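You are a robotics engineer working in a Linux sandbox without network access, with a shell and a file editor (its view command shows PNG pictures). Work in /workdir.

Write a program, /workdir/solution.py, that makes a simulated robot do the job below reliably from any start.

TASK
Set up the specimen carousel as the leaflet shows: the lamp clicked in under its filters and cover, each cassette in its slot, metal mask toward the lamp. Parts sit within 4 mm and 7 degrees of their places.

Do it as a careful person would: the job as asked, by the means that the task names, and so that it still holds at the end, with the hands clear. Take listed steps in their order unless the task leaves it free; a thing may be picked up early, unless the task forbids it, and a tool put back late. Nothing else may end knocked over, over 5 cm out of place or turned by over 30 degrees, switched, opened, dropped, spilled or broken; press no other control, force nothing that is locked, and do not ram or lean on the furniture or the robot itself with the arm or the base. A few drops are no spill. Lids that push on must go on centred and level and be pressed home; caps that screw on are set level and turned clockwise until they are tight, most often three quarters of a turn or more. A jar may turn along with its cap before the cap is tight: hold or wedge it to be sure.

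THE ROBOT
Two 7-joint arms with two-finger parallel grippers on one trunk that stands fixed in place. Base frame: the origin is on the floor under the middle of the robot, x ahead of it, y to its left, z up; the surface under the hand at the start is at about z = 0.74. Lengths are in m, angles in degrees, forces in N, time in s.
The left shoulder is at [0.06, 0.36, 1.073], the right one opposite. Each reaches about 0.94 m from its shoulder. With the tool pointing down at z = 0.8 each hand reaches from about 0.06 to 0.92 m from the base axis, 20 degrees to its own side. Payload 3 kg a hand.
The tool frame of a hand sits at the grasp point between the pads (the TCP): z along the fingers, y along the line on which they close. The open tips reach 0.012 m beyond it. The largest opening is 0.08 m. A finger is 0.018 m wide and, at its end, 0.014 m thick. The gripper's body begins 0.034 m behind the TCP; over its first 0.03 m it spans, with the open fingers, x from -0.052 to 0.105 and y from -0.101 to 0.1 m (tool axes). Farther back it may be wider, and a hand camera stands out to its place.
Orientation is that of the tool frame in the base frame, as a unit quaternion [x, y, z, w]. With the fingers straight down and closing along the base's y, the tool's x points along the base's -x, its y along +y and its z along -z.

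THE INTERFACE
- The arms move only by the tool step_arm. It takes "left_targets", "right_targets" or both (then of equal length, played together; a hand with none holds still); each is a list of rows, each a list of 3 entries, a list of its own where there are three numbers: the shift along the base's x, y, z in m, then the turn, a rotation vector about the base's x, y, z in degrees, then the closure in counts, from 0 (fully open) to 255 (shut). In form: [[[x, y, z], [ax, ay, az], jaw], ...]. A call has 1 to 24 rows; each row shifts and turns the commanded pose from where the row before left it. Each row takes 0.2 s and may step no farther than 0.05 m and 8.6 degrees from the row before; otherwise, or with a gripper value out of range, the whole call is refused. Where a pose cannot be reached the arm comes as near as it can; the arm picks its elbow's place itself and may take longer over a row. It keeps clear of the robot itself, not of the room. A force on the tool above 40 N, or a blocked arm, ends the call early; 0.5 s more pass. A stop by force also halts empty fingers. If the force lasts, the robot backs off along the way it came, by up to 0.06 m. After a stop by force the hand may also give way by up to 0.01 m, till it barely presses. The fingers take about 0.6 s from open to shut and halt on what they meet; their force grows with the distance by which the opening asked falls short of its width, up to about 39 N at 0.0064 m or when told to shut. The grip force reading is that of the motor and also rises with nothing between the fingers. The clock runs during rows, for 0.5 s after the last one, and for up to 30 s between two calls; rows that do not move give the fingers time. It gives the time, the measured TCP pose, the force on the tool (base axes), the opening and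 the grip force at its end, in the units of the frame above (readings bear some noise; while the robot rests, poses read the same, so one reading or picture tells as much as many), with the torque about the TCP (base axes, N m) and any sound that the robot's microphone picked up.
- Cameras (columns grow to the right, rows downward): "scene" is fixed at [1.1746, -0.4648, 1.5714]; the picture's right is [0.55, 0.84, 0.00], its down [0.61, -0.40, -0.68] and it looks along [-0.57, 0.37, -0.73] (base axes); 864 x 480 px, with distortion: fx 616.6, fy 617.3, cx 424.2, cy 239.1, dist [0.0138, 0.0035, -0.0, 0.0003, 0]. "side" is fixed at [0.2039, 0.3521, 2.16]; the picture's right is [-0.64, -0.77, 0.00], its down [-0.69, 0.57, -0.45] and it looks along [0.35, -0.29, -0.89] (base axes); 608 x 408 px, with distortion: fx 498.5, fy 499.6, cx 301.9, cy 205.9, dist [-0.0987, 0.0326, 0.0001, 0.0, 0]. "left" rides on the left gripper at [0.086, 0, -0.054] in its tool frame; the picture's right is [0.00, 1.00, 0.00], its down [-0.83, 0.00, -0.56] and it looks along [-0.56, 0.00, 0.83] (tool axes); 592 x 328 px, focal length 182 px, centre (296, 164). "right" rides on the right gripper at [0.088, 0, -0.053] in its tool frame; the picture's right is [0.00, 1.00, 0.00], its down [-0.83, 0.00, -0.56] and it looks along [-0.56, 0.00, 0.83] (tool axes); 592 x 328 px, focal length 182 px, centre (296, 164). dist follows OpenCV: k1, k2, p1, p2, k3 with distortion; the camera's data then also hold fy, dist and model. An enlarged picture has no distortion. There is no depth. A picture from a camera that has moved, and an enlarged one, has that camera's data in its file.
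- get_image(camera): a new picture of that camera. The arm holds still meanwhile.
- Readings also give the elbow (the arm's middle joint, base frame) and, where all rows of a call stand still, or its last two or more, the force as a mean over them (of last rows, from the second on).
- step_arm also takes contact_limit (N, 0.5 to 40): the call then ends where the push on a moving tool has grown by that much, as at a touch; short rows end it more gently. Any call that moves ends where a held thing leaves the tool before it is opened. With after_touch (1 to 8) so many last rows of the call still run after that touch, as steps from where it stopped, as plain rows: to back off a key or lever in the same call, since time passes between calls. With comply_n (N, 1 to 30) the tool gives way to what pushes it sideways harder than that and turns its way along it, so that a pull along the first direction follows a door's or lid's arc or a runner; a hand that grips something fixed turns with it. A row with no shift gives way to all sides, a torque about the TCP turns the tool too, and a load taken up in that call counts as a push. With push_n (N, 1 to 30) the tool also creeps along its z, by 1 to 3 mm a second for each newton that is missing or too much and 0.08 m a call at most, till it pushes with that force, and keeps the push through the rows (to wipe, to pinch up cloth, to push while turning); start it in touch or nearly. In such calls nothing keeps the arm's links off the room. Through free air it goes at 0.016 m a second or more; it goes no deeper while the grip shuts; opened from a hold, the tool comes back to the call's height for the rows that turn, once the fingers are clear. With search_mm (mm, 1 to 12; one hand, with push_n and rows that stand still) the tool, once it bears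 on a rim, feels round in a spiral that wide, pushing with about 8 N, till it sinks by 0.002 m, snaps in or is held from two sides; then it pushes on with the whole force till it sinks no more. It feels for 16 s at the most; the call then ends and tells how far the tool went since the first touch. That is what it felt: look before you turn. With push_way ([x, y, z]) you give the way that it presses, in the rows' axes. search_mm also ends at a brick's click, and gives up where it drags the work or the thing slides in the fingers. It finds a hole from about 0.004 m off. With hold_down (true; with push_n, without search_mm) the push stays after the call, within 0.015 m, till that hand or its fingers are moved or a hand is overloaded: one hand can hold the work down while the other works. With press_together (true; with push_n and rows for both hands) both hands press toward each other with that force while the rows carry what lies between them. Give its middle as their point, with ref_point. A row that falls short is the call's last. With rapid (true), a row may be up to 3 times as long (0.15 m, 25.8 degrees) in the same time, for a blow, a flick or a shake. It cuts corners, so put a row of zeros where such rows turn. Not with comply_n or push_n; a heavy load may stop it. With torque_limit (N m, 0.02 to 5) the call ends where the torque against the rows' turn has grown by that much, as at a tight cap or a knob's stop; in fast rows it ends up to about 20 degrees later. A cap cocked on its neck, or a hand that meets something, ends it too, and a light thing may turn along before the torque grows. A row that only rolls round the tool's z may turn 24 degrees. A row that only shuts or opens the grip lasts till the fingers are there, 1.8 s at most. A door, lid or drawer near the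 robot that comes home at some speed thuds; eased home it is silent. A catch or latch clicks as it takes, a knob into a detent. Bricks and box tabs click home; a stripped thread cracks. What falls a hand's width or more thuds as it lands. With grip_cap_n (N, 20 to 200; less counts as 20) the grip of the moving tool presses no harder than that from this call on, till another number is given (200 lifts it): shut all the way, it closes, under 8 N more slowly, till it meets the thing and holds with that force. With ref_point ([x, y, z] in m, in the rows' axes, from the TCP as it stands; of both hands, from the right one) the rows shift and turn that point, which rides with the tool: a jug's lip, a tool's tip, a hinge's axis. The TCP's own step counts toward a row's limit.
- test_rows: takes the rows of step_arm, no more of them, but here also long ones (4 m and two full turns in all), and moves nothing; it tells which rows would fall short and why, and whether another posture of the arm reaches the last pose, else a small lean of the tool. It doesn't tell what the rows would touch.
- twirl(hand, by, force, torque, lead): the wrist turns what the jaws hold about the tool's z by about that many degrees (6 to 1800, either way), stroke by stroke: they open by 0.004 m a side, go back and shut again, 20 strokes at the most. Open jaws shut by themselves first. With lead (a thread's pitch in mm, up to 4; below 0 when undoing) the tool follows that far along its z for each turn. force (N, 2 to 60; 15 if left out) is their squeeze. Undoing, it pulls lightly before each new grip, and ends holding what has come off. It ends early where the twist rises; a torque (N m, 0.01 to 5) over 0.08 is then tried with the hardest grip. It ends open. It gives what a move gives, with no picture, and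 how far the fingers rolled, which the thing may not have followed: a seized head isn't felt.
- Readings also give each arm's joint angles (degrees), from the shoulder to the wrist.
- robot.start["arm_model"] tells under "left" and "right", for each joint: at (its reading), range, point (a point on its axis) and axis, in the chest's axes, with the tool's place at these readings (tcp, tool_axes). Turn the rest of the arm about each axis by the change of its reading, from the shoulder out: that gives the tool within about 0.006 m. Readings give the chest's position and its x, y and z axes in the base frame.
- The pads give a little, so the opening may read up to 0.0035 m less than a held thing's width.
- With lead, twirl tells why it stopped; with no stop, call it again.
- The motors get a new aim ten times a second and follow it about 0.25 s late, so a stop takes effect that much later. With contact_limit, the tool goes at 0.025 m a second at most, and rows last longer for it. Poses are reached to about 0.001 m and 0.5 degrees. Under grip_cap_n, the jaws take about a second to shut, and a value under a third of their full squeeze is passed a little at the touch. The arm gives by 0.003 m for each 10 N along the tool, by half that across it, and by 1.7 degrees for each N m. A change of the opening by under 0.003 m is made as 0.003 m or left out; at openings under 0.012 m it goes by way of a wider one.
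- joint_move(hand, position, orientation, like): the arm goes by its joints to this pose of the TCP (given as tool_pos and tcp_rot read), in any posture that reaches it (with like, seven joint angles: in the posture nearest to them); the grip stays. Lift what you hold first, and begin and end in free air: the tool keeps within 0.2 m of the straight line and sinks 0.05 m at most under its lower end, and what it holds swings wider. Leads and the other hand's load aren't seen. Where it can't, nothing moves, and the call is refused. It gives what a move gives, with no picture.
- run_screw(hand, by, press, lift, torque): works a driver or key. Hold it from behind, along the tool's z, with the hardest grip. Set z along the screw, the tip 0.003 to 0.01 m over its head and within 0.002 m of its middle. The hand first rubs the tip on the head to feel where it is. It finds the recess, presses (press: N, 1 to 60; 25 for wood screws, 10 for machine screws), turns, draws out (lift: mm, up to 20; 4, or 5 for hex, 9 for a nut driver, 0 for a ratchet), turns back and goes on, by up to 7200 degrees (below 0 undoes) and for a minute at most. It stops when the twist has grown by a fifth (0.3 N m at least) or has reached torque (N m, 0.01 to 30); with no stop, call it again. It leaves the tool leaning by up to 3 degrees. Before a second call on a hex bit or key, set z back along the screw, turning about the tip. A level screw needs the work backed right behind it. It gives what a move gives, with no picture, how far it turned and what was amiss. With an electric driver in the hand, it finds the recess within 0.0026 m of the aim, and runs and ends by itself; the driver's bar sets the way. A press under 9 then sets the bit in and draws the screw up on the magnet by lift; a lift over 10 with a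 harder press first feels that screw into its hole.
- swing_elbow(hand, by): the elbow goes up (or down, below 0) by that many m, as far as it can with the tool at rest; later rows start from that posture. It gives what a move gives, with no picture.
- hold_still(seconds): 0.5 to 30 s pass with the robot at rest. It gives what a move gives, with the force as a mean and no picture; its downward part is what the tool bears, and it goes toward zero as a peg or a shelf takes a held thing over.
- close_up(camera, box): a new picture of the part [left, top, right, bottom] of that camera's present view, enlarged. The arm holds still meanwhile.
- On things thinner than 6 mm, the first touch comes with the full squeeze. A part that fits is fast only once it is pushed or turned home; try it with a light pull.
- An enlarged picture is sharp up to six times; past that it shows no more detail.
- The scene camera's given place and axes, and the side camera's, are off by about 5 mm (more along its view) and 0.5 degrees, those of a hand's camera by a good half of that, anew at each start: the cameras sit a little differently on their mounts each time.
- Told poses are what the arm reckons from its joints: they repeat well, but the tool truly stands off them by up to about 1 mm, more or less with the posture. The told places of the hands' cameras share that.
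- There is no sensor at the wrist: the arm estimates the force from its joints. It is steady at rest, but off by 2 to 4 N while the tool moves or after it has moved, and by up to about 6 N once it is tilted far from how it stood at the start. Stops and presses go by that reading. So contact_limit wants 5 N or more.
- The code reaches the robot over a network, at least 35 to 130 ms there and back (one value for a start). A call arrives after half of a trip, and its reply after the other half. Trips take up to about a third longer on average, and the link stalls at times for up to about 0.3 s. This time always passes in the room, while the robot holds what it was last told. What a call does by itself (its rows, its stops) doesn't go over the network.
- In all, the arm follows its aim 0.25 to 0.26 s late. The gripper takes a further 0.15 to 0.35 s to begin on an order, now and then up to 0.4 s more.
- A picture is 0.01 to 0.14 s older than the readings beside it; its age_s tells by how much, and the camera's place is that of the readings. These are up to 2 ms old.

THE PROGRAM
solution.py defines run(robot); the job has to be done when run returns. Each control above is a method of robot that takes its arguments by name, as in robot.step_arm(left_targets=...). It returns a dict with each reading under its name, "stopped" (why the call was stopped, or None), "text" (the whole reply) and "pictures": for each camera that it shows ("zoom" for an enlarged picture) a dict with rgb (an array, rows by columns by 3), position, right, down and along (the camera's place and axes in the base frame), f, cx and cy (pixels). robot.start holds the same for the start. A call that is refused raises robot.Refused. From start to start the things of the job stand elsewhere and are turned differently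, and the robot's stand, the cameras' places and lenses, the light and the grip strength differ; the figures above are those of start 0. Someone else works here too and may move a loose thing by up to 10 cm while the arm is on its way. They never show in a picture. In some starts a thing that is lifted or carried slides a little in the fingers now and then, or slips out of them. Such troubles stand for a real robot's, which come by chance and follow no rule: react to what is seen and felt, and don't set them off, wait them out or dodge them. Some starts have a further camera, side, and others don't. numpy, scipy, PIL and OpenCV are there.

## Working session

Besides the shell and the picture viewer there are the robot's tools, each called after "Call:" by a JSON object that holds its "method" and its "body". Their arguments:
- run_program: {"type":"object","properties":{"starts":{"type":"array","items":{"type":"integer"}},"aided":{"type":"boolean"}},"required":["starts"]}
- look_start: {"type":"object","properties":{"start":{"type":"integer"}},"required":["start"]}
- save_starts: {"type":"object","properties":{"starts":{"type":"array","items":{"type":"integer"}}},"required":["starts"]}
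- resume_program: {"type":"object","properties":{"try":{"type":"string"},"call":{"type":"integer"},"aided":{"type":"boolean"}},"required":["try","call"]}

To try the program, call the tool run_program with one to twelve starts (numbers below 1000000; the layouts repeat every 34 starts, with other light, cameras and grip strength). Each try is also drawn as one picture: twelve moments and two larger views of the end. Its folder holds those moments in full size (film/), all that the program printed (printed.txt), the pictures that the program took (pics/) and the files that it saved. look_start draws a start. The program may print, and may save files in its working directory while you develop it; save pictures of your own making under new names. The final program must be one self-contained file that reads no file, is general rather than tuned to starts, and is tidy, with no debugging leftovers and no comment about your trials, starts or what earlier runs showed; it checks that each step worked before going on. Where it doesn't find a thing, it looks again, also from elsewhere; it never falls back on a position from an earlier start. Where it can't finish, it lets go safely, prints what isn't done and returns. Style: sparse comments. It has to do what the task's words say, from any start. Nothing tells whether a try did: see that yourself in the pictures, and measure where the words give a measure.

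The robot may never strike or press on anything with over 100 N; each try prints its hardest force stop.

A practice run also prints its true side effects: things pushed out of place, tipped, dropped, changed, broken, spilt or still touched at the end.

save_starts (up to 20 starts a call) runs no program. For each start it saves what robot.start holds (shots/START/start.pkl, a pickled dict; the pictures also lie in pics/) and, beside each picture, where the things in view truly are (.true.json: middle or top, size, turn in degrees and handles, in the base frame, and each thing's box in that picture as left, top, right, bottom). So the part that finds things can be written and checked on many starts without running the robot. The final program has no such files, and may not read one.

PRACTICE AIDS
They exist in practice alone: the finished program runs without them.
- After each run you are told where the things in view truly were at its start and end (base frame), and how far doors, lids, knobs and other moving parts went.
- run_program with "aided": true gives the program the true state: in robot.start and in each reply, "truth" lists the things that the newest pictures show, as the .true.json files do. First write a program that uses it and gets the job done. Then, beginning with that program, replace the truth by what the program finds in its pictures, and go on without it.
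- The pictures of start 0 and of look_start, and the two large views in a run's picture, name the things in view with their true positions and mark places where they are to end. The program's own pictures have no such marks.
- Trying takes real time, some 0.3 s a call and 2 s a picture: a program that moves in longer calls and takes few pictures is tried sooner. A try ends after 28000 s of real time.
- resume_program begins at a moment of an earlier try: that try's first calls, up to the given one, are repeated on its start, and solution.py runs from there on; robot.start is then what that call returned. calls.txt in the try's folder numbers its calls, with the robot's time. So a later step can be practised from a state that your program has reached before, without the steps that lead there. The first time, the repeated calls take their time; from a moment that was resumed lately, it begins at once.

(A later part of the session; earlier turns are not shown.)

```bash
cd /workdir && sed -n 112,262p src/c_shapes.py
```

```text
SEATED = spread(0.7, (1, 2.5, 1.5))
UPRIGHT = spread((10, 10, 0.1), (0.02, 0.02, 10))
LEVEL = spread((10, 10, 0.8), (0.2, 0.2, 10))
FROM_ABOVE = pose(axes=aligned(-Z, X))
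GRIP = [("tool", float, (4, 4)), ("width", float), ("spare", float), ("cost", float), ("seats", bool)]
ROUND = dict.fromkeys(range(0, 180, 30), 0)
TOP_LEANS = {0: 0, -10: 0.15, 10: 0.15, -20: 0.5, 20: 0.5, -30: 1.5, 30: 1.5}
SIDE_LEANS = {side * (90 + lean): (lean / 28) ** 2 for side in (-1, 1) for lean in (-45, -30, -15, 0, 15, 30)}


def grips(width, heights, depths, leans, turns, seats=False, thickness=0):
    """Ways to hold a part across its axis, the tips going some mm past it. Each choice is given with its cost.
    On a flat part of that thickness, the tips have only so much to spare."""
    choices = np.array(list(itertools.product(*[c.items() for c in (heights, depths, leans, turns, {0: 0, 180: 0})])))
    height, depth, lean, about, flip = choices[..., 0].T
    found = np.zeros(len(choices), GRIP)
    found["spare"] = np.minimum(6, depth + thickness / 2 - 1.5 if thickness else 6) * MM
    depth = depth + (thickness > 0) * width / 2 * np.abs(np.sin(np.radians(about)))
    found["tool"] = (turn(Z, about) @ pose(height[:, None] * MM * Z) @ turn(Y, lean) @ FROM_ABOVE @ turn(Z, flip)
                     @ pose((depth[:, None] * MM - TIP) * Z))
    found["width"], found["cost"], found["seats"] = width * MM, choices[..., 1].sum(1), seats
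    return found


class Shape:
    """Solids for the fine fit, and groups of spots for the search; the first group's paint gives it away.

    A way to rest is its share, the tilt of the z axis, the roll about it and their spread (degrees), and the least and
    greatest height of the middle (mm).
    """

    def __init__(self, solids, groups, rests, height, holds=(), is_round=False):
        self.boxes = join(*[s.boxes for s in solids])
        self.edges = np.concatenate([s.edges for s in solids])
        self.crease = np.concatenate([s.crease for s in solids])
        self.paints = np.concatenate([np.full(len(s.edges), s.paint) for s in solids])
        self.painted = [(s.paint, s.boxes) for s in solids]
        self.groups, self.rests, self.height = groups, rests, height * MM
        self.telling = [row for group in groups for row in group if row[0] == groups[0][0][0]]
        self.middle = Z * self.height / 2
        self.flips = pose(self.middle) @ turn(np.r_[[Z], np.eye(3)], np.array([0, 180, 180, 180])) @ pose(-self.middle)
        self.corners = apply(self.boxes, CUBE).reshape(-1, 3)
        self.radius = size(self.corners - self.middle).max()
        self.grips = np.concatenate([np.zeros(0, GRIP)] + [
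            found[clearance(found["tool"][:, None] @ hand_boxes(found["width"][0] + 3 * MM), self.boxes) > 0]
            for found in holds])
        self.is_round, self.upright, self.reversible = is_round, len(rests) == 1, False
        self.leeway = UPRIGHT if self.upright else FREE
        self.play = spread(0.4, (2, 4, 1)) if is_round else spread((2, 0.5, 2), (5, 4, 3))
        slides = pose(np.arange(-48, 49, 2)[:, None] * MM * Z)
        self.variants = join() if self.upright else join(self.flips[:, None] @ slides)
        self.standing, self.guises, self.underlay, self.push_points = self, [self], 0, []
        self.turns = turn(Z, np.arange(0, 360, 30))
        self.laid = pose()[None] if is_round else pose(4.5 * MM * Z) @ turn(Y, np.array([-90, 90])) @ pose(-self.middle)


def cassette_shape(colour):
    solids = [block("metal", 2.8, 15.5, (0.5, 19.2)), block("metal", 2.8, 18.75, (19.2, 97.7)),
              block(colour, (2.8, 3.3), 16.9, (22, 96.5)), block(colour, (-3.3, -2.8), 16.9, (22, 96.5)),
              block("metal", (2.8, 5.25), 18.75, (48.2, 71.6)), block(colour, 5.45, 12.8, (96.5, 112))]
    back, front = -X, X
    faces = [[spots(colour, back, -3.3, (-13, 13), z), spots(colour, front, 3.3, (-13, 13), z)]
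             for z in ((25, 34, 43), (75, 83, 92))]
    faces += [[spots(colour, back, -3.3, (-10, 10), (52, 68)), spots("metal", front, 5.3, (-10, 10), (52, 68))]]
    groups = faces + [[spots("metal", back, -2.8, y, (25, 47, 69, 92)), spots("metal", front, 2.8, y, (26, 42, 75, 92)),
                       spots("metal", np.sign(y) * Y, 0, y, (25, 47, 69, 92))] for y in (-18, 18)]
    groups += [[spots(colour, 0 * X, 0, (-9, 9), (100, 109))],
               [spots("metal", back, -2.8, (-11, 11), (3, 18)), spots("metal", front, 2.8, (-11, 11), (3, 18))]]
    tab = [[spots(colour, Z, (-3, 3), (-10, 0, 10), 112)], [spots("metal", Z, 0, (-16.5, 16.5), 97.7)]]
    if colour != "blue":
        groups += [[spots("no " + colour, side, 3.3 * side[0], y, z) for side in (back, front)
                    for y, z in (((-17, 17), 104), (0, (12, 118)))]]
        tab += [[spots("no " + colour, Z, 0, (-22, 22), 112)]]
    depths, rolls = {-0.5: 2.5, 1.5: 1, 3.5: 0.3, 7: 0}, {0: 0, -10: 0.5, 10: 0.5, -20: 1.5, 20: 1.5}
    holds = [grips(25.6, {106.5: 0}, {5.5 - abs(lean) / 15: 0}, {lean: cost}, {0: 0}, seats=True)
             for lean, cost in TOP_LEANS.items()]
    heights = {z: ((z - 50) / 35) ** 2 for z in range(23, 96, 9)}
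    holds += [grips(37.5, heights, depths, SIDE_LEANS, rolls, thickness=5.6),
              grips(31, {2: 2.5, 8: 1.5}, depths, SIDE_LEANS, rolls, thickness=5.6),
              grips(25.6, {109: 1.5}, {-2: 2, 1: 0.5, 4: 0}, SIDE_LEANS, rolls, thickness=10),
              grips(6.6, {32: 1, 84: 1}, {-6: 0, -10: 1}, SIDE_LEANS, {90: 0})]
    rests = [(0.68, 90, 0, 9, 6, 28), (0.22, 55, 0, 30, 15, 70), (0.1, 90, 90, 9, 18, 28)]
    shape = Shape(solids, groups, rests, 112, holds)
    if colour == "blue":
        shape.guises.append(Shape(solids, groups[3:] + faces, rests, 112))  # on a blue tray its metal tells
    top = block(colour, 5.45, 12.8, (96.5, 112), spacing=1.5)
    shape.standing = Shape(solids[1:-1] + [top], tab + faces, [(1, 0, 0, 0, 57, 62)], 112)
    shape.standing.leeway, shape.standing.variants = spread((10, 10, 3), (3, 3, 10)), shape.flips[[0, 3]]
    shape.guises.append(shape.standing)
    shape.push_points = [((x, side * y, z), -side * Y) for side in (-1, 1) for x, y, z in (
        (2.8, 15.5, 4), (2.8, 18.75, 30), (2.8, 18.75, 58), (2.8, 18.75, 86), (5.45, 12.8, 111))]
    shape.push_points += [((2.8, 0, 0.5), Z), ((5.45, 0, 112), -Z)]
    shape.turns = turn(Y, np.array([-0.8]))  # set in leaning out a little, as the mask tips it inward
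    return shape


def filter_shape(colour, radius, height):
    solids = [cylinder(colour, radius - 0.9, (7.3, height - 8)),
              cylinder("metal", radius, (0, 7.3)), cylinder("metal", radius, (height - 8, height))]
    solids += [rim("white", r, z, up, outward) for r, outward in ((radius, 1), (radius - 2.1, -1))
               for z, up in ((0, -1), (height, 1))]
    groups = [[ring_spots(colour, radius * 0.6, np.linspace(22, height - 22, 3), 4)],
              [ring_spots("no white", radius - 6, z, 6, up=up) for z, up in ((0, -1), (height, 1))],
              [ring_spots("no " + colour, radius + 4, (7, height), 6)] * (colour == "amber")
              + [ring_spots("metal", radius - 1.2, (7, height - 7), 8, outward=1)]]
    groups += [[ring_spots("white", radius - 1.2, z, 12, up=up, arc=(a, a + 120)) for z, up in ((0, -1), (height, 1))]
               + [ring_spots("metal", radius, (3.5, height - 3.5), 6, outward=1, arc=(a, a + 120), weight=0.2)]
               for a in (0, 120, 240)]
    holds = [grips(2 * radius - 1, {height - 7: 0}, {7: 0}, {0: 0, -15: 0.8, 15: 0.8}, ROUND, seats=True),
             grips(2 * radius - 1.5, {height / 2: 0}, {8: 0}, SIDE_LEANS, ROUND)]
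    rests = [(0.7, 0, 0, 1, height / 2, height / 2 + 6), (0.1, 180, 0, 1, height / 2, height / 2),
             (0.2, 90, 0, 6, radius, radius + 10)]
    shape = Shape(solids, groups, rests, height, holds, is_round=True)
    shape.reversible = True
    return shape


def lamp_shape():
    solids = [cylinder("white", 8.8, (0, 19.6)), cylinder("white", 7.75, (86, 92)), cylinder("white", 7.95, (71, 80)),
              rim("white", 7.5, 92)]
    groups = [[ring_spots("white", 4, 90, 6)], [ring_spots("white", 6, 19, 6)],
              [ring_spots("no white", 12, 92, 8)], [ring_spots("no white", 14, 17, 8)],
              [ring_spots("no white", 7.5, 83, 8, outward=1), ring_spots("no white", 9, (40, 60), 4, weight=0.3)]]
    holds = [grips(15.5, {85: 0}, {7: 0}, {0: 0, -15: 0.8, 15: 0.8}, ROUND, seats=True),
             grips(17.6, {10: 0}, {6: 0}, SIDE_LEANS, ROUND)]
    shape = Shape(solids, groups, [(0.7, 0, 0, 1, 50, 52), (0.3, 90, 0, 6, 9, 20)], 92, holds, is_round=True)
    shape.boxes = join(shape.boxes, drum(5, (20, 71), 2))
    return shape


def cover_shape():
    solids = [cylinder("metal", 21.2, (0, 9)), cylinder("metal", 26.6, (9, 12)), cylinder("black", 10.8, (12, 28))]
    groups = [[ring_spots("black", 8, (20, 27), 6)]]
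    groups += [[ring_spots("metal", r, 12, 9, up=1, arc=(a, a + 120)) for r in (17, 24)] for a in (0, 120, 240)]
    holds = [grips(21.6, {22: 0}, {5.5: 0}, {0: 0, -12: 0.8, 12: 0.8}, ROUND, seats=True),
             grips(53.2, {9: 0}, {5: 0}, dict.fromkeys(range(90, 271, 30), 0), ROUND)]
    shape = Shape(solids, groups, [(0.8, 0, 0, 3, 14, 20), (0.2, 120, 0, 40, 14, 28)], 28, holds, is_round=True)
    shape.play = spread(0.4, 0.3)
    return shape


SLOT_RADIUS = 76
SLOTS = [turn(Z, 20 + 40 * k) @ pose((SLOT_RADIUS * MM, 0, 0)) for k in range(9)]


def carousel_shape():
    solids = [block("black", 6.6, 19.05, (34, 50)).moved(T) for T in SLOTS]
    solids += [cylinder("metal", 93.4, (27, 34), spacing=8), cylinder("white", 12.5, (42, 57.8)),
               cylinder("metal", 20.3, (34, 42.5))]
    groups = [[spots("red", 0 * X, (87, 93), (-3, 3), 38)],
              [placed(T, spots("black", 0 * X, 0, (-14, 0, 14), 46)) for T in SLOTS],
```

```bash
cd /workdir && cat > solution.py <<'EOF'
import sys; sys.path.insert(0,'/workdir')
import dev
def run(robot): dev.run(robot,cap=14)
EOF
```

```text
(no output)
```

Call:
{"method": "run_program", "body": {"starts": [109,113,115,118,120,122,124,125,126,129,130,135], "aided": true}}

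```text
start 109: the program ran to its end; ended at 1573 s after 1523 calls; force stops 0; side effects: gs tee was pushed out of place; picture: runs/040_start109/film.png
truly, at the start (base frame, m): specimen carousel middle [0.638, 0.089, 0.769], turned 12.0 degrees; panel cassette middle [0.772, -0.121, 0.759], turned 71.0 degrees; swatch cassette middle [0.776, -0.187, 0.754], turned 32.0 degrees; swatch cassette middle [0.562, -0.103, 0.764], turned -173.0 degrees; swatch cassette middle [0.662, -0.278, 0.757], turned 1.0 degrees; swatch cassette middle [0.59, -0.206, 0.751], turned -160.0 degrees; swatch cassette middle [0.483, -0.137, 0.752], turned 119.0 degrees; swatch cassette middle [0.669, -0.241, 0.76], turned -9.0 degrees; swatch cassette middle [0.643, -0.124, 0.757], turned -84.0 degrees; swatch cassette middle [0.538, -0.294, 0.754], turned -46.0 degrees; narrow filter middle [0.669, 0.345, 0.792], turned -111.0 degrees; wide filter middle [0.535, 0.386, 0.801], turned -87.0 degrees; lamp cover middle [0.716, 0.265, 0.759], turned 38.0 degrees; xenon lamp middle [0.639, 0.392, 0.791], turned -87.0 degrees; teal t-shirt middle [0.679, -0.396, 0.771], its own corners (two of the hem, then the upper outer ends) [[0.69, -0.428, 0.749], [0.697, -0.402, 0.741], [0.764, -0.337, 0.741], [0.579, -0.423, 0.742]], the middle of its top edge [0.661, -0.352, 0.742], 22% lying open; parts tray middle [0.613, 0.335, 0.749], turned -87.0 degrees
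truly, at the end (base frame, m): specimen carousel middle [0.638, 0.089, 0.769], turned 12.0 degrees; panel cassette middle [0.678, 0.025, 0.83], turned -148.0 degrees; swatch cassette middle [0.709, 0.066, 0.83], turned -108.0 degrees; swatch cassette middle [0.708, 0.118, 0.83], turned -68.0 degrees; swatch cassette middle [0.673, 0.157, 0.83], turned -28.0 degrees; swatch cassette middle [0.623, 0.163, 0.83], turned 12.0 degrees; swatch cassette middle [0.578, 0.137, 0.83], turned 52.0 degrees; swatch cassette middle [0.39, -0.029, 0.746], turned 0.0 degrees; swatch cassette middle [0.581, 0.04, 0.83], turned 132.0 degrees; swatch cassette middle [0.627, 0.015, 0.83], turned 172.0 degrees; narrow filter middle [0.638, 0.091, 0.829], turned -146.0 degrees; wide filter middle [0.638, 0.09, 0.831], turned -83.0 degrees; lamp cover middle [0.638, 0.089, 0.893], turned 29.0 degrees
sim 1573 real 2442 cpu 332 troubles 8 OFF: blue 224.0mm 92deg

start 113: the program ran to its end; ended at 954 s after 890 calls; force stops 0; side effects: none; picture: runs/040_start113/film.png
truly, at the start (base frame, m): specimen carousel middle [0.589, -0.031, 0.769], turned -92.0 degrees; panel cassette middle [0.692, -0.399, 0.754], turned 178.0 degrees; swatch cassette middle [0.673, -0.231, 0.753], turned 20.0 degrees; swatch cassette middle [0.597, -0.404, 0.754], turned -148.0 degrees; swatch cassette middle [0.572, -0.257, 0.762], turned 178.0 degrees; swatch cassette middle [0.744, -0.301, 0.758], turned 0.0 degrees; swatch cassette middle [0.626, -0.28, 0.762], turned -125.0 degrees; swatch cassette middle [0.638, -0.344, 0.761], turned -105.0 degrees; swatch cassette middle [0.495, -0.269, 0.754], turned -29.0 degrees; swatch cassette middle [0.533, -0.471, 0.751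], turned -12.0 degrees; narrow filter middle [0.734, 0.221, 0.792], turned 125.0 degrees; wide filter middle [0.552, 0.257, 0.801], turned -86.0 degrees; lamp cover middle [0.647, 0.153, 0.759], turned 59.0 degrees; xenon lamp middle [0.657, 0.264, 0.791], turned -86.0 degrees; parts tray middle [0.635, -0.31, 0.75], turned -90.0 degrees; teal t-shirt middle [0.679, -0.546, 0.77], its own corners (two of the hem, then the upper outer ends) [[0.69, -0.578, 0.749], [0.697, -0.552, 0.741], [0.765, -0.488, 0.741], [0.579, -0.573, 0.742]], the middle of its top edge [0.662, -0.502, 0.742], 22% lying open
truly, at the end (base frame, m): specimen carousel middle [0.589, -0.031, 0.769], turned -92.0 degrees; panel cassette middle [0.519, -0.054, 0.83], turned 108.0 degrees; swatch cassette middle [0.549, -0.097, 0.83], turned 148.0 degrees; swatch cassette middle [0.601, -0.106, 0.83], turned -172.0 degrees; swatch cassette middle [0.647, -0.081, 0.83], turned -132.0 degrees; swatch cassette middle [0.666, -0.033, 0.83], turned -92.0 degrees; swatch cassette middle [0.648, 0.014, 0.83], turned -52.0 degrees; swatch cassette middle [0.606, 0.043, 0.83], turned -11.0 degrees; swatch cassette middle [0.555, 0.035, 0.83], turned 28.0 degrees; swatch cassette middle [0.521, -0.003, 0.83], turned 68.0 degrees; narrow filter middle [0.591, -0.031, 0.829], turned 97.0 degrees; wide filter middle [0.591, -0.031, 0.831], turned -115.0 degrees; lamp cover middle [0.59, -0.031, 0.893], turned 31.0 degrees; xenon lamp middle [0.591, -0.031, 0.83], turned -93.0 degrees
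sim 954 real 1126 cpu 107 troubles 1 ALL IN PLACE

start 115: the program ran to its end; ended at 1041 s after 888 calls; force stops 0; side effects: none; picture: runs/040_start115/film.png
truly, at the start (base frame, m): specimen carousel middle [0.71, 0.072, 0.769], turned -87.0 degrees; panel cassette middle [0.729, -0.294, 0.767], turned -61.0 degrees; swatch cassette middle [0.847, -0.271, 0.753], turned 70.0 degrees; swatch cassette middle [0.674, -0.339, 0.754], turned -104.0 degrees; swatch cassette middle [0.82, -0.134, 0.755], turned 179.0 degrees; swatch cassette middle [0.673, -0.132, 0.753], turned -10.0 degrees; swatch cassette middle [0.607, -0.219, 0.764], turned -159.0 degrees; swatch cassette middle [0.748, -0.118, 0.754], turned -15.0 degrees; swatch cassette middle [0.745, -0.233, 0.751], turned 168.0 degrees; swatch cassette middle [0.587, -0.35, 0.749], turned -108.0 degrees; narrow filter middle [0.657, 0.211, 0.792], turned -6.0 degrees; wide filter middle [0.6, 0.358, 0.801], turned -91.0 degrees; lamp cover middle [0.702, 0.289, 0.759], turned -84.0 degrees; xenon lamp middle [0.705, 0.356, 0.791], turned -91.0 degrees; parts tray middle [0.674, 0.302, 0.749], turned -91.0 degrees; parts tray middle [0.702, -0.211, 0.75], turned -93.0 degrees
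truly, at the end (base frame, m): specimen carousel middle [0.71, 0.072, 0.769], turned -87.0 degrees; panel cassette middle [0.642, 0.043, 0.83], turned 113.0 degrees; swatch cassette middle [0.677, 0.005, 0.83], turned 153.0 degrees; swatch cassette middle [0.729, -0.002, 0.83], turned -168.0 degrees; swatch cassette middle [0.772, 0.027, 0.83], turned -127.0 degrees; swatch cassette middle [0.787, 0.076, 0.83], turned -87.0 degrees; swatch cassette middle [0.767, 0.124, 0.83], turned -48.0 degrees; swatch cassette middle [0.721, 0.147, 0.83], turned -7.0 degrees; swatch cassette middle [0.671, 0.136, 0.83], turned 33.0 degrees; swatch cassette middle [0.639, 0.095, 0.83], turned 73.0 degrees; narrow filter middle [0.712, 0.072, 0.829], turned -20.0 degrees; wide filter middle [0.711, 0.072, 0.831], turned -121.0 degrees; lamp cover middle [0.711, 0.071, 0.893], turned -110.0 degrees; xenon lamp middle [0.712, 0.072, 0.83], turned -136.0 degrees
sim 1041 real 1332 cpu 119 troubles 0 ALL IN PLACE

start 118: the program ran to its end; ended at 1004 s after 813 calls; force stops 0; side effects: none; picture: runs/040_start118/film.png
truly, at the start (base frame, m): specimen carousel middle [0.532, 0.054, 0.769], turned 15.0 degrees; panel cassette middle [0.682, -0.296, 0.754], turned -169.0 degrees; swatch cassette middle [0.787, -0.159, 0.752], turned 93.0 degrees; swatch cassette middle [0.595, -0.216, 0.763], turned 51.0 degrees; swatch cassette middle [0.743, -0.081, 0.755], turned 6.0 degrees; swatch cassette middle [0.683, -0.198, 0.764], turned 11.0 degrees; swatch cassette middle [0.695, -0.233, 0.763], turned -119.0 degrees; swatch cassette middle [0.66, -0.159, 0.76], turned 162.0 degrees; swatch cassette middle [0.644, -0.36, 0.762], turned -172.0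 degrees; swatch cassette middle [0.481, -0.317, 0.753], turned -51.0 degrees; narrow filter middle [0.71, 0.376, 0.792], turned 95.0 degrees; wide filter middle [0.531, 0.302, 0.801], turned 140.0 degrees; lamp cover middle [0.661, 0.291, 0.759], turned 2.0 degrees; xenon lamp middle [0.652, 0.36, 0.791], turned -93.0 degrees; parts tray middle [0.633, -0.204, 0.75], turned -92.0 degrees; teal t-shirt middle [0.677, -0.448, 0.767], its own corners (two of the hem, then the upper outer ends) [[0.691, -0.479, 0.747], [0.697, -0.454, 0.741], [0.765, -0.387, 0.741], [0.578, -0.474, 0.741]], the middle of its top edge [0.663, -0.404, 0.741], 22% lying open
truly, at the end (base frame, m): specimen carousel middle [0.532, 0.054, 0.769], turned 15.0 degrees; panel cassette middle [0.575, -0.007, 0.83], turned -145.0 degrees; swatch cassette middle [0.605, 0.036, 0.83], turned -105.0 degrees; swatch cassette middle [0.601, 0.087, 0.83], turned -65.0 degrees; swatch cassette middle [0.564, 0.123, 0.83], turned -25.0 degrees; swatch cassette middle [0.512, 0.128, 0.83], turned 15.0 degrees; swatch cassette middle [0.47, 0.099, 0.83], turned 55.0 degrees; swatch cassette middle [0.456, 0.049, 0.83], turned 95.0 degrees; swatch cassette middle [0.478, 0.002, 0.83], turned 135.0 degrees; swatch cassette middle [0.525, -0.018, 0.83], turned 175.0 degrees; narrow filter middle [0.532, 0.056, 0.829], turned 78.0 degrees; wide filter middle [0.532, 0.054, 0.831], turned 94.0 degrees; lamp cover middle [0.531, 0.054, 0.893], turned -10.0 degrees
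sim 1004 real 1218 cpu 104 troubles 2 ALL IN PLACE

start 120: the program ran to its end; ended at 1546 s after 1480 calls; force stops 0; side effects: none; picture: runs/040_start120/film.png
truly, at the start (base frame, m): specimen carousel middle [0.663, 0.158, 0.769], turned -97.0 degrees; panel cassette middle [0.58, -0.015, 0.754], turned 30.0 degrees; swatch cassette middle [0.655, -0.106, 0.763], turned -140.0 degrees; swatch cassette middle [0.681, -0.032, 0.753], turned -14.0 degrees; swatch cassette middle [0.674, -0.145, 0.751], turned -1.0 degrees; swatch cassette middle [0.669, -0.248, 0.755], turned 139.0 degrees; swatch cassette middle [0.781, -0.113, 0.753], turned -48.0 degrees; swatch cassette middle [0.78, 0.013, 0.751], turned 59.0 degrees; swatch cassette middle [0.59, -0.118, 0.751], turned 16.0 degrees; swatch cassette middle [0.434, -0.201, 0.746], turned 32.0 degrees; narrow filter middle [0.714, 0.451, 0.792], turned 33.0 degrees; wide filter middle [0.463, 0.39, 0.796], turned -134.0 degrees; lamp cover middle [0.656, 0.38, 0.759], turned -68.0 degrees; xenon lamp middle [0.657, 0.452, 0.791], turned -95.0 degrees; teal t-shirt middle [0.677, -0.348, 0.769], its own corners (two of the hem, then the upper outer ends) [[0.69, -0.378, 0.748], [0.697, -0.352, 0.741], [0.764, -0.287, 0.741], [0.579, -0.374, 0.741]], the middle of its top edge [0.662, -0.303, 0.742], 22% lying open; parts tray middle [0.635, -0.11, 0.75], turned -90.0 degrees
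truly, at the end (base frame, m): specimen carousel middle [0.663, 0.158, 0.769], turned -97.0 degrees; panel cassette middle [0.589, 0.075, 0.746], turned 29.0 degrees; swatch cassette middle [0.618, 0.096, 0.83], turned 143.0 degrees; swatch cassette middle [0.668, 0.082, 0.83], turned -177.0 degrees; swatch cassette middle [0.677, -0.144, 0.751], turned -2.0 degrees; swatch cassette middle [0.669, -0.248, 0.755], turned 139.0 degrees; swatch cassette middle [0.785, -0.112, 0.753], turned -47.0 degrees; swatch cassette middle [0.391, -0.029, 0.746], turned 88.0 degrees; swatch cassette middle [0.594, -0.117, 0.751], turned 13.0 degrees; swatch cassette middle [0.434, -0.201, 0.746], turned 32.0 degrees; narrow filter middle [0.664, 0.159, 0.829], turned 10.0 degrees; wide filter middle [0.665, 0.158, 0.831], turned -121.0 degrees; lamp cover middle [0.665, 0.158, 0.893], turned -90.0 degrees
sim 1545 real 1883 cpu 487 troubles 5 OFF: black 106.7mm 89deg, yellow 261.6mm 135deg, purple 409.8mm 124deg, orange 325.6mm 83deg, blue 402.3mm 105deg, pink 356.1mm 89deg, teal 433.9mm 89

start 122: the program ran to its end; ended at 1094 s after 1034 calls; force stops 0; side effects: none; picture: runs/040_start122/film.png
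truly, at the start (base frame, m): specimen carousel middle [0.551, 0.117, 0.769], turned 178.0 degrees; panel cassette middle [0.677, -0.148, 0.751], turned -163.0 degrees; swatch cassette middle [0.696, -0.025, 0.752], turned 90.0 degrees; swatch cassette middle [0.598, -0.025, 0.753], turned 177.0 degrees; swatch cassette middle [0.743, -0.077, 0.76], turned 104.0 degrees; swatch cassette middle [0.777, -0.194, 0.754], turned -138.0 degrees; swatch cassette middle [0.646, -0.267, 0.76], turned 57.0 degrees; swatch cassette middle [0.733, -0.238, 0.764], turned -95.0 degrees; swatch cassette middle [0.49, -0.147, 0.753], turned 43.0 degrees; swatch cassette middle [0.538, -0.303, 0.751], turned -65.0 degrees; narrow filter middle [0.581, 0.275, 0.792], turned 116.0 degrees; wide filter middle [0.438, 0.363, 0.796], turned -11.0 degrees; lamp cover middle [0.606, 0.392, 0.759], turned 159.0 degrees; xenon lamp middle [0.665, 0.405, 0.791], turned -90.0 degrees; parts tray middle [0.635, -0.16, 0.75], turned -90.0 degrees; parts tray middle [0.635, 0.35, 0.749], turned -90.0 degrees
truly, at the end (base frame, m): specimen carousel middle [0.551, 0.117, 0.769], turned 178.0 degrees; panel cassette middle [0.528, 0.188, 0.83], turned 18.0 degrees; swatch cassette middle [0.487, 0.156, 0.83], turned 58.0 degrees; swatch cassette middle [0.474, 0.105, 0.83], turned 97.0 degrees; swatch cassette middle [0.5, 0.059, 0.83], turned 138.0 degrees; swatch cassette middle [0.549, 0.04, 0.83], turned 178.0 degrees; swatch cassette middle [0.597, 0.056, 0.83], turned -142.0 degrees; swatch cassette middle [0.625, 0.101, 0.83], turned -102.0 degrees; swatch cassette middle [0.618, 0.152, 0.83], turned -62.0 degrees; swatch cassette middle [0.58, 0.186, 0.83], turned -22.0 degrees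; narrow filter middle [0.551, 0.116, 0.829], turned 91.0 degrees; wide filter middle [0.551, 0.115, 0.831], turned -23.0 degrees; lamp cover middle [0.551, 0.116, 0.893], turned 121.0 degrees; xenon lamp middle [0.551, 0.116, 0.83], turned -129.0 degrees
sim 1094 real 1334 cpu 134 troubles 0 ALL IN PLACE

start 124: the program ran to its end; ended at 1684 s after 1675 calls; force stops 0; side effects: none; picture: runs/040_start124/film.png
truly, at the start (base frame, m): specimen carousel middle [0.558, 0.053, 0.769], turned 13.0 degrees; panel cassette middle [0.677, -0.299, 0.754], turned 176.0 degrees; swatch cassette middle [0.623, -0.155, 0.767], turned -89.0 degrees; swatch cassette middle [0.601, -0.334, 0.756], turned -8.0 degrees; swatch cassette middle [0.676, -0.278, 0.763], turned -160.0 degrees; swatch cassette middle [0.726, -0.079, 0.753], turned -100.0 degrees; swatch cassette middle [0.779, -0.194, 0.754], turned 139.0 degrees; swatch cassette middle [0.576, -0.153, 0.759], turned -179.0 degrees; swatch cassette middle [0.636, -0.225, 0.768], turned 16.0 degrees; swatch cassette middle [0.415, -0.355, 0.746], turned 89.0 degrees; narrow filter middle [0.626, 0.232, 0.792], turned 102.0 degrees; wide filter middle [0.542, 0.36, 0.801], turned -91.0 degrees; lamp cover middle [0.718, 0.375, 0.759], turned 8.0 degrees; xenon lamp middle [0.647, 0.357, 0.791], turned -91.0 degrees; parts tray middle [0.616, 0.303, 0.749], turned -91.0 degrees; leaflet middle [0.878, 0.341, 0.873], turned -89.0 degrees
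truly, at the end (base frame, m): specimen carousel middle [0.558, 0.053, 0.769], turned 13.0 degrees; panel cassette middle [0.599, -0.009, 0.83], turned -147.0 degrees; swatch cassette middle [0.63, 0.032, 0.83], turned -107.0 degrees; swatch cassette middle [0.628, 0.083, 0.83], turned -67.0 degrees; swatch cassette middle [0.593, 0.121, 0.83], turned -27.0 degrees; swatch cassette middle [0.542, 0.126, 0.83], turned 13.0 degrees; swatch cassette middle [0.498, 0.1, 0.83], turned 53.0 degrees; swatch cassette middle [0.482, 0.05, 0.83], turned 93.0 degrees; swatch cassette middle [0.502, 0.002, 0.83], turned 133.0 degrees; swatch cassette middle [0.549, -0.021, 0.83], turned 173.0 degrees; narrow filter middle [0.559, 0.054, 0.829], turned 82.0 degrees; wide filter middle [0.559, 0.054, 0.831], turned -140.0 degrees; lamp cover middle [0.559, 0.054, 0.893], turned -23.0 degrees
sim 1683 real 2000 cpu 314 troubles 9 ALL IN PLACE

start 125: the program ran to its end; ended at 879 s after 756 calls; force stops 0; side effects: none; picture: runs/040_start125/film.png
truly, at the start (base frame, m): specimen carousel middle [0.586, 0.059, 0.769], turned -95.0 degrees; panel cassette middle [0.608, -0.33, 0.755], turned -126.0 degrees; swatch cassette middle [0.726, -0.215, 0.765], turned 171.0 degrees; swatch cassette middle [0.616, -0.161, 0.764], turned 87.0 degrees; swatch cassette middle [0.676, -0.344, 0.76], turned -18.0 degrees; swatch cassette middle [0.61, -0.111, 0.754], turned -14.0 degrees; swatch cassette middle [0.738, -0.137, 0.761], turned 84.0 degrees; swatch cassette middle [0.664, -0.205, 0.751], turned -179.0 degrees; swatch cassette middle [0.589, -0.228, 0.751], turned -165.0 degrees; swatch cassette middle [0.515, -0.351, 0.752], turned -62.0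 degrees; narrow filter middle [0.715, 0.316, 0.792], turned -82.0 degrees; wide filter middle [0.544, 0.357, 0.801], turned -88.0 degrees; lamp cover middle [0.726, 0.249, 0.759], turned -89.0 degrees; xenon lamp middle [0.649, 0.36, 0.791], turned -88.0 degrees; parts tray middle [0.621, 0.305, 0.749], turned -88.0 degrees; leaflet middle [0.884, 0.339, 0.873], turned -86.0 degrees
truly, at the end (base frame, m): specimen carousel middle [0.586, 0.059, 0.769], turned -95.0 degrees; panel cassette middle [0.514, 0.039, 0.83], turned 104.0 degrees; swatch cassette middle [0.544, -0.003, 0.83], turned 144.0 degrees; swatch cassette middle [0.593, -0.017, 0.83], turned -176.0 degrees; swatch cassette middle [0.64, 0.005, 0.83], turned -135.0 degrees; swatch cassette middle [0.662, 0.051, 0.83], turned -96.0 degrees; swatch cassette middle [0.65, 0.102, 0.83], turned -55.0 degrees; swatch cassette middle [0.607, 0.132, 0.83], turned -15.0 degrees; swatch cassette middle [0.556, 0.127, 0.83], turned 25.0 degrees; swatch cassette middle [0.519, 0.091, 0.83], turned 65.0 degrees; narrow filter middle [0.587, 0.059, 0.829], turned -112.0 degrees; wide filter middle [0.588, 0.058, 0.831], turned -138.0 degrees; lamp cover middle [0.587, 0.058, 0.893], turned -105.0 degrees; xenon lamp middle [0.587, 0.059, 0.83], turned -124.0 degrees
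sim 879 real 1091 cpu 88 troubles 1 ALL IN PLACE

start 126: the program ran to its end; ended at 862 s after 717 calls; force stops 0; side effects: none; picture: runs/040_start126/film.png
truly, at the start (base frame, m): specimen carousel middle [0.572, -0.014, 0.769], turned 11.0 degrees; panel cassette middle [0.606, -0.379, 0.759], turned 175.0 degrees; swatch cassette middle [0.592, -0.2, 0.757], turned -174.0 degrees; swatch cassette middle [0.586, -0.235, 0.751], turned 0.0 degrees; swatch cassette middle [0.686, -0.32, 0.751], turned -176.0 degrees; swatch cassette middle [0.652, -0.23, 0.768], turned -7.0 degrees; swatch cassette middle [0.574, -0.202, 0.767], turned -73.0 degrees; swatch cassette middle [0.683, -0.294, 0.761], turned 15.0 degrees; swatch cassette middle [0.546, -0.404, 0.752], turned -38.0 degrees; swatch cassette middle [0.395, -0.352, 0.746], turned 76.0 degrees; narrow filter middle [0.604, 0.161, 0.792], turned 112.0 degrees; wide filter middle [0.536, 0.259, 0.801], turned -27.0 degrees; lamp cover middle [0.708, 0.183, 0.759], turned -5.0 degrees; xenon lamp middle [0.667, 0.305, 0.791], turned -91.0 degrees; parts tray middle [0.635, -0.26, 0.75], turned -90.0 degrees; teal t-shirt middle [0.679, -0.496, 0.77], its own corners (two of the hem, then the upper outer ends) [[0.69, -0.528, 0.749], [0.697, -0.502, 0.741], [0.765, -0.438, 0.741], [0.579, -0.523, 0.742]], the middle of its top edge [0.662, -0.453, 0.742], 21% lying open
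truly, at the end (base frame, m): specimen carousel middle [0.572, -0.014, 0.769], turned 11.0 degrees; panel cassette middle [0.611, -0.078, 0.83], turned -149.0 degrees; swatch cassette middle [0.643, -0.037, 0.83], turned -109.0 degrees; swatch cassette middle [0.642, 0.015, 0.83], turned -69.0 degrees; swatch cassette middle [0.609, 0.054, 0.83], turned -29.0 degrees; swatch cassette middle [0.557, 0.062, 0.83], turned 11.0 degrees; swatch cassette middle [0.513, 0.036, 0.83], turned 51.0 degrees; swatch cassette middle [0.498, -0.014, 0.83], turned 91.0 degrees; swatch cassette middle [0.515, -0.062, 0.83], turned 131.0 degrees; swatch cassette middle [0.559, -0.087, 0.83], turned 171.0 degrees; narrow filter middle [0.572, -0.012, 0.829], turned 100.0 degrees; wide filter middle [0.572, -0.012, 0.831], turned -84.0 degrees; lamp cover middle [0.572, -0.012, 0.893], turned -40.0 degrees; xenon lamp middle [0.572, -0.012, 0.83], turned -135.0 degrees
sim 862 real 1044 cpu 102 troubles 0 ALL IN PLACE

start 129: the program ran to its end; ended at 1263 s after 1134 calls; force stops 0; side effects: none; picture: runs/040_start129/film.png
truly, at the start (base frame, m): specimen carousel middle [0.692, 0.162, 0.769], turned -80.0 degrees; panel cassette middle [0.744, -0.018, 0.764], turned 24.0 degrees; swatch cassette middle [0.833, -0.065, 0.753], turned 53.0 degrees; swatch cassette middle [0.851, -0.176, 0.751], turned -85.0 degrees; swatch cassette middle [0.675, -0.148, 0.758], turned 77.0 degrees; swatch cassette middle [0.544, -0.119, 0.753], turned -19.0 degrees; swatch cassette middle [0.766, -0.225, 0.756], turned 74.0 degrees; swatch cassette middle [0.681, -0.061, 0.763], turned -73.0 degrees; swatch cassette middle [0.731, -0.034, 0.753], turned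 -28.0 degrees; swatch cassette middle [0.591, -0.237, 0.754], turned -89.0 degrees; narrow filter middle [0.69, 0.41, 0.792], turned 114.0 degrees; wide filter middle [0.484, 0.452, 0.796], turned 120.0 degrees; lamp cover middle [0.789, 0.459, 0.759], turned 122.0 degrees; xenon lamp middle [0.715, 0.455, 0.791], turned -90.0 degrees; parts tray middle [0.685, -0.11, 0.75], turned -90.0 degrees; parts tray middle [0.685, 0.4, 0.749], turned -90.0 degrees
truly, at the end (base frame, m): specimen carousel middle [0.692, 0.162, 0.769], turned -80.0 degrees; panel cassette middle [0.625, 0.123, 0.83], turned 120.0 degrees; swatch cassette middle [0.667, 0.09, 0.83], turned 160.0 degrees; swatch cassette middle [0.719, 0.091, 0.83], turned -160.0 degrees; swatch cassette middle [0.758, 0.124, 0.83], turned -120.0 degrees; swatch cassette middle [0.768, 0.175, 0.83], turned -80.0 degrees; swatch cassette middle [0.74, 0.219, 0.83], turned -40.0 degrees; swatch cassette middle [0.693, 0.237, 0.83], turned 0.0 degrees; swatch cassette middle [0.645, 0.22, 0.83], turned 40.0 degrees; swatch cassette middle [0.618, 0.175, 0.83], turned 80.0 degrees; narrow filter middle [0.693, 0.162, 0.829], turned 94.0 degrees; wide filter middle [0.693, 0.162, 0.831], turned 95.0 degrees; lamp cover middle [0.694, 0.162, 0.893], turned 88.0 degrees
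sim 1263 real 1551 cpu 143 troubles 6 ALL IN PLACE

start 130: the program ran to its end; ended at 1072 s after 841 calls; force stops 0; side effects: none; picture: runs/040_start130/film.png
truly, at the start (base frame, m): specimen carousel middle [0.721, -0.009, 0.769], turned -83.0 degrees; panel cassette middle [0.658, -0.408, 0.753], turned 157.0 degrees; swatch cassette middle [0.774, -0.238, 0.751], turned 7.0 degrees; swatch cassette middle [0.688, -0.445, 0.748], turned 179.0 degrees; swatch cassette middle [0.795, -0.12, 0.753], turned 159.0 degrees; swatch cassette middle [0.779, -0.354, 0.753], turned -4.0 degrees; swatch cassette middle [0.697, -0.244, 0.751], turned 170.0 degrees; swatch cassette middle [0.586, -0.287, 0.753], turned -110.0 degrees; swatch cassette middle [0.676, -0.223, 0.763], turned 72.0 degrees; swatch cassette middle [0.579, -0.342, 0.752], turned -109.0 degrees; narrow filter middle [0.625, 0.174, 0.792], turned -166.0 degrees; wide filter middle [0.523, 0.25, 0.796], turned -143.0 degrees; lamp cover middle [0.785, 0.2, 0.759], turned -90.0 degrees; xenon lamp middle [0.765, 0.305, 0.791], turned -90.0 degrees; parts tray middle [0.735, 0.25, 0.749], turned -90.0 degrees; parts tray middle [0.735, -0.26, 0.75], turned -90.0 degrees
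truly, at the end (base frame, m): specimen carousel middle [0.721, -0.009, 0.769], turned -83.0 degrees; panel cassette middle [0.655, -0.044, 0.83], turned 117.0 degrees; swatch cassette middle [0.692, -0.079, 0.83], turned 157.0 degrees; swatch cassette middle [0.745, -0.081, 0.83], turned -163.0 degrees; swatch cassette middle [0.786, -0.051, 0.83], turned -123.0 degrees; swatch cassette middle [0.798, 0.0, 0.83], turned -83.0 degrees; swatch cassette middle [0.775, 0.046, 0.83], turned -43.0 degrees; swatch cassette middle [0.727, 0.066, 0.83], turned -3.0 degrees; swatch cassette middle [0.678, 0.052, 0.83], turned 37.0 degrees; swatch cassette middle [0.649, 0.008, 0.83], turned 77.0 degrees; narrow filter middle [0.723, -0.009, 0.829], turned 139.0 degrees; wide filter middle [0.723, -0.009, 0.831], turned 146.0 degrees; lamp cover middle [0.723, -0.009, 0.893], turned -110.0 degrees; xenon lamp middle [0.723, -0.009, 0.83], turned -96.0 degrees
sim 1071 real 1275 cpu 97 troubles 1 ALL IN PLACE

start 135: the program ran to its end; ended at 910 s after 719 calls; force stops 0; side effects: none; picture: runs/040_start135/film.png
truly, at the start (base frame, m): specimen carousel middle [0.549, 0.05, 0.769], turned -17.0 degrees; panel cassette middle [0.66, -0.311, 0.755], turned -6.0 degrees; swatch cassette middle [0.584, -0.12, 0.753], turned -168.0 degrees; swatch cassette middle [0.799, -0.16, 0.752], turned -78.0 degrees; swatch cassette middle [0.753, -0.245, 0.76], turned 53.0 degrees; swatch cassette middle [0.584, -0.292, 0.753], turned 156.0 degrees; swatch cassette middle [0.624, -0.25, 0.764], turned -140.0 degrees; swatch cassette middle [0.747, -0.176, 0.764], turned -101.0 degrees; swatch cassette middle [0.772, -0.283, 0.762], turned -87.0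 degrees; swatch cassette middle [0.424, -0.319, 0.746], turned -53.0 degrees; narrow filter middle [0.541, 0.217, 0.792], turned -48.0 degrees; wide filter middle [0.466, 0.276, 0.796], turned -160.0 degrees; lamp cover middle [0.728, 0.216, 0.759], turned 147.0 degrees; xenon lamp middle [0.665, 0.355, 0.791], turned -90.0 degrees; teal t-shirt middle [0.679, -0.446, 0.77], its own corners (two of the hem, then the upper outer ends) [[0.69, -0.478, 0.749], [0.697, -0.452, 0.741], [0.765, -0.388, 0.741], [0.579, -0.473, 0.742]], the middle of its top edge [0.662, -0.402, 0.742], 22% lying open; parts tray middle [0.635, 0.3, 0.749], turned -90.0 degrees
truly, at the end (base frame, m): specimen carousel middle [0.549, 0.05, 0.769], turned -17.0 degrees; panel cassette middle [0.552, -0.025, 0.83], turned -177.0 degrees; swatch cassette middle [0.601, -0.005, 0.83], turned -137.0 degrees; swatch cassette middle [0.624, 0.041, 0.83], turned -98.0 degrees; swatch cassette middle [0.613, 0.091, 0.83], turned -57.0 degrees; swatch cassette middle [0.571, 0.123, 0.83], turned -17.0 degrees; swatch cassette middle [0.52, 0.121, 0.83], turned 22.0 degrees; swatch cassette middle [0.482, 0.086, 0.83], turned 63.0 degrees; swatch cassette middle [0.475, 0.035, 0.83], turned 103.0 degrees; swatch cassette middle [0.501, -0.011, 0.83], turned 143.0 degrees; narrow filter middle [0.55, 0.051, 0.829], turned -68.0 degrees; wide filter middle [0.549, 0.05, 0.831], turned 145.0 degrees; lamp cover middle [0.549, 0.05, 0.893], turned 129.0 degrees; xenon lamp middle [0.549, 0.051, 0.83], turned -140.0 degrees
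sim 910 real 1075 cpu 91 troubles 0 OFF: teal 3.2mm 3deg
```

```bash
cd /workdir; for s in 120; do grep -v "sight_load\|line_up\|recheck\|pressed\|stopped in row\|grasp\| gauge\|REFUSED" runs/040_start$s/log.txt | cut -c1-150 | awk '$1>380' | head -90; done
```

```text
 384.3   55 sight red s0.67 q0.68/0.68 n212 moved 1.0 0.4 err [-0.5 -1.   0.8] tilt 93.5/92 yaw -0.1 
 384.3   close_on #386 right red cassette cost 0.4 w 38 open 50 tip [-3.5  0.  50. ] z [-10.   0.  -0.]
 389.3   56 sight red s0.76 q0.69/0.65 n406 moved 0.2 0.3 err [-0.4 -1.2  0.7] tilt 93.4/92 yaw -0.1 
 396.1 !! the red cassette slipped out of the right hand
 399.8 MOVE #396 green cassette []
 408.1   57 sight green s0.75 q0.68/0.68 n186 moved 1.8 3.0 err [-0.4 -1.3  0.9] tilt 91.9/92 yaw 0.3 
 422.7 stock  cloth 25
 422.7 MOVE #428 red cassette ['green cassette']
 430.0   62 sight red s0.66 q0.61/0.61 n212 moved 0.9 1.2 err [ 0.2 -1.   1.4] tilt 93.7/92 yaw -0.5 
 443.2 stock  cloth 22
 456.4   65 sight red s0.67 q0.68/0.68 n212 moved 0.6 0.6 err [-0.4 -1.3  1. ] tilt 93.5/92 yaw -0.5 
 456.4   close_on #465 right red cassette cost 0.4 w 38 open 50 tip [-3.5  0.  50. ] z [-10.   0.  -0.]
 460.7   66 sight red s0.76 q0.69/0.66 n406 moved 0.5 0.2 err [-0.1 -1.6  0.7] tilt 93.2/92 yaw -0.5 
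 477.9   69 sight red s0.74 q0.56/0.56 n204 moved 2.0 0.8 err [-0.1 -1.1  0.4] tilt 89.8/88 yaw -0.2 
 477.9   put_down True
 488.0   70 sight green s0.75 q0.68/0.68 n186 moved 1.6 2.8 err [ 0.  -1.4  0.6] tilt 91.9/92 yaw 0.4 
 488.0   close_on #488 left green cassette cost 1.8 w 31 open 43 tip [3.5 0.  8. ] z [10.  0. -0.]
 492.7   72 sight green s0.86 q0.70/0.67 n379 moved 0.2 1.0 err [-0.  -1.4  0.8] tilt 91.9/92 yaw 0.4 
 515.1   hand_over True
 535.1 MOVE #529 red cassette []
 546.5   81 sight red s0.74 q0.47/0.47 n212 moved 1.1 0.1 err [-0.2 -0.4  1.2] tilt 89.7/88 yaw -0.2 
 546.5   close_on #536 left red cassette cost 0.3 w 38 open 50 tip [-3.5  0.  50. ] z [-10.   0.  -0.]
 549.7   82 sight red s0.85 q0.49/0.48 n406 moved 0.3 0.2 err [ 0.1 -0.4  1.2] tilt 89.7/88 yaw -0.2 
 575.3   hand_over True
 598.1 MOVE #577 black cassette []
 606.9   91 sight black s0.75 q0.64/0.64 n186 moved 0.7 1.1 err [-0.6 -1.1  0.5] tilt 93.5/93 yaw 0.4 
 606.9   close_on #583 left black cassette cost 1.4 w 38 open 50 tip [ 6.8  0.  21.2] z [ 9.7  0.  -2.6]
 610.5   92 sight black s0.87 q0.68/0.66 n372 moved 0.4 0.7 err [-0.4 -1.3  0.7] tilt 93.3/93 yaw 0.3 
 634.9   hand_over True
 640.4    #610 joint_move stopped (right hand): the held thing left the tool; the commanded pose is now the measured ['heard: thud, thud'] []
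 641.6 !! the black cassette slipped out of the right hand
 642.8 MOVE #612 black cassette []
 664.8 stock  cloth 22
 687.6   99 sight black s0.53 q0.33/0.33 n113 moved 1.4 0.6 err [-0.9 -0.9 -0.5] tilt 90.1/89 yaw 0.3 
 712.1 stock  cloth 25
 732.9   102 sight black s0.53 q0.38/0.38 n113 moved 0.5 0.7 err [-0.6 -0.5 -0.7] tilt 90.0/89 yaw 0.3 
 752.2 stock  cloth 24
 776.3   105 sight black s0.53 q0.34/0.34 n114 moved 1.2 0.3 err [-1.1 -0.6 -0.8] tilt 89.8/89 yaw 0.3 
 795.2 stock  cloth 22
 815.9   108 sight black s0.54 q0.39/0.39 n113 moved 0.8 1.0 err [-0.8 -0.2 -0.7] tilt 90.2/89 yaw 0.0 
 833.2 stock  cloth 21
 856.3   111 sight black s0.52 q0.33/0.33 n116 moved 0.8 0.8 err [-0.8 -0.1 -0.8] tilt 90.0/89 yaw 0.4 
 876.2 stock  cloth 22
 897.8   114 sight black s0.55 q0.34/0.34 n116 moved 1.3 0.8 err [-1.1 -0.8 -0.4] tilt 90.1/89 yaw 0.3 
 921.6 stock  cloth 23
 948.7   117 sight black s0.52 q0.34/0.34 n112 moved 0.5 0.8 err [-0.6 -0.5 -0.5] tilt 90.2/89 yaw 0.2 
 968.5 stock  cloth 24
 996.1   120 sight black s0.52 q0.34/0.34 n113 moved 0.8 0.5 err [-0.8 -0.5 -0.7] tilt 90.0/89 yaw 0.2 
1017.3 stock  cloth 24
1041.3   123 sight black s0.52 q0.35/0.35 n112 moved 0.6 0.9 err [-0.7 -0.4 -0.7] tilt 90.2/89 yaw -0.1 
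1059.7 stock  cloth 23
1086.5   126 sight black s0.53 q0.35/0.35 n115 moved 0.8 0.6 err [-0.8 -0.5 -0.6] tilt 90.0/89 yaw 0.3 
1106.5 stock  cloth 24
1130.2   129 sight black s0.52 q0.35/0.35 n112 moved 0.8 1.0 err [-0.7 -0.7 -0.4] tilt 90.3/89 yaw 0.1 
1154.9 stock  cloth 26
1175.9   132 sight black s0.53 q0.34/0.34 n112 moved 0.8 0.9 err [-0.8 -0.8 -0.6] tilt 90.0/89 yaw 0.3 
1195.8 stock  cloth 28
1218.2   135 sight black s0.51 q0.34/0.34 n111 moved 0.9 0.7 err [-0.8 -0.5 -1.1] tilt 90.0/89 yaw 0.3 
1239.0 stock  cloth 29
1263.2   138 sight black s0.52 q0.36/0.36 n113 moved 0.8 0.5 err [-0.9 -0.6 -0.8] tilt 90.1/89 yaw 0.2 
1281.9 stock  cloth 27
1308.5   141 sight black s0.52 q0.32/0.32 n116 moved 1.2 0.3 err [-1.  -0.6 -0.6] tilt 90.0/89 yaw 0.3 
1327.6 stock  cloth 27
1352.2   144 sight black s0.53 q0.36/0.36 n113 moved 1.0 1.1 err [-0.8 -0.7 -0.5] tilt 90.0/89 yaw 0.2 
1376.0 stock  cloth 25
1396.5   147 sight black s0.54 q0.32/0.32 n118 moved 0.5 1.1 err [-0.6 -0.4 -0.4] tilt 90.0/89 yaw 0.3 
1416.2 stock  cloth 23
1436.7   150 sight black s0.52 q0.35/0.35 n112 moved 1.0 0.5 err [-0.9 -0.7 -0.8] tilt 90.3/89 yaw 0.2 
1460.1 stock  cloth 28
1480.2   153 sight black s0.52 q0.34/0.34 n112 moved 0.8 0.7 err [-0.9 -0.6 -1. ] tilt 90.1/89 yaw 0.2 
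1499.5 stock  cloth 28
1521.6   156 sight black s0.53 q0.34/0.34 n114 moved 1.0 0.5 err [-1.  -0.6 -0.6] tilt 90.1/89 yaw 0.2 
1540.6 stock  cloth 26
1540.6 !! the black cassette doesn't come free
1540.6 STOP Enough()
1545.4 !! Not done: black cassette, orange cassette, purple cassette, yellow cassette, teal cassette, pink cassette, blue cassette
1545.4 OFF: black 106.7mm 89deg, yellow 261.6mm 135deg, purple 409.8mm 124deg, orange 325.6mm 83deg, blue 402.3mm 105deg, pink 356.1mm 89deg, teal 433
```

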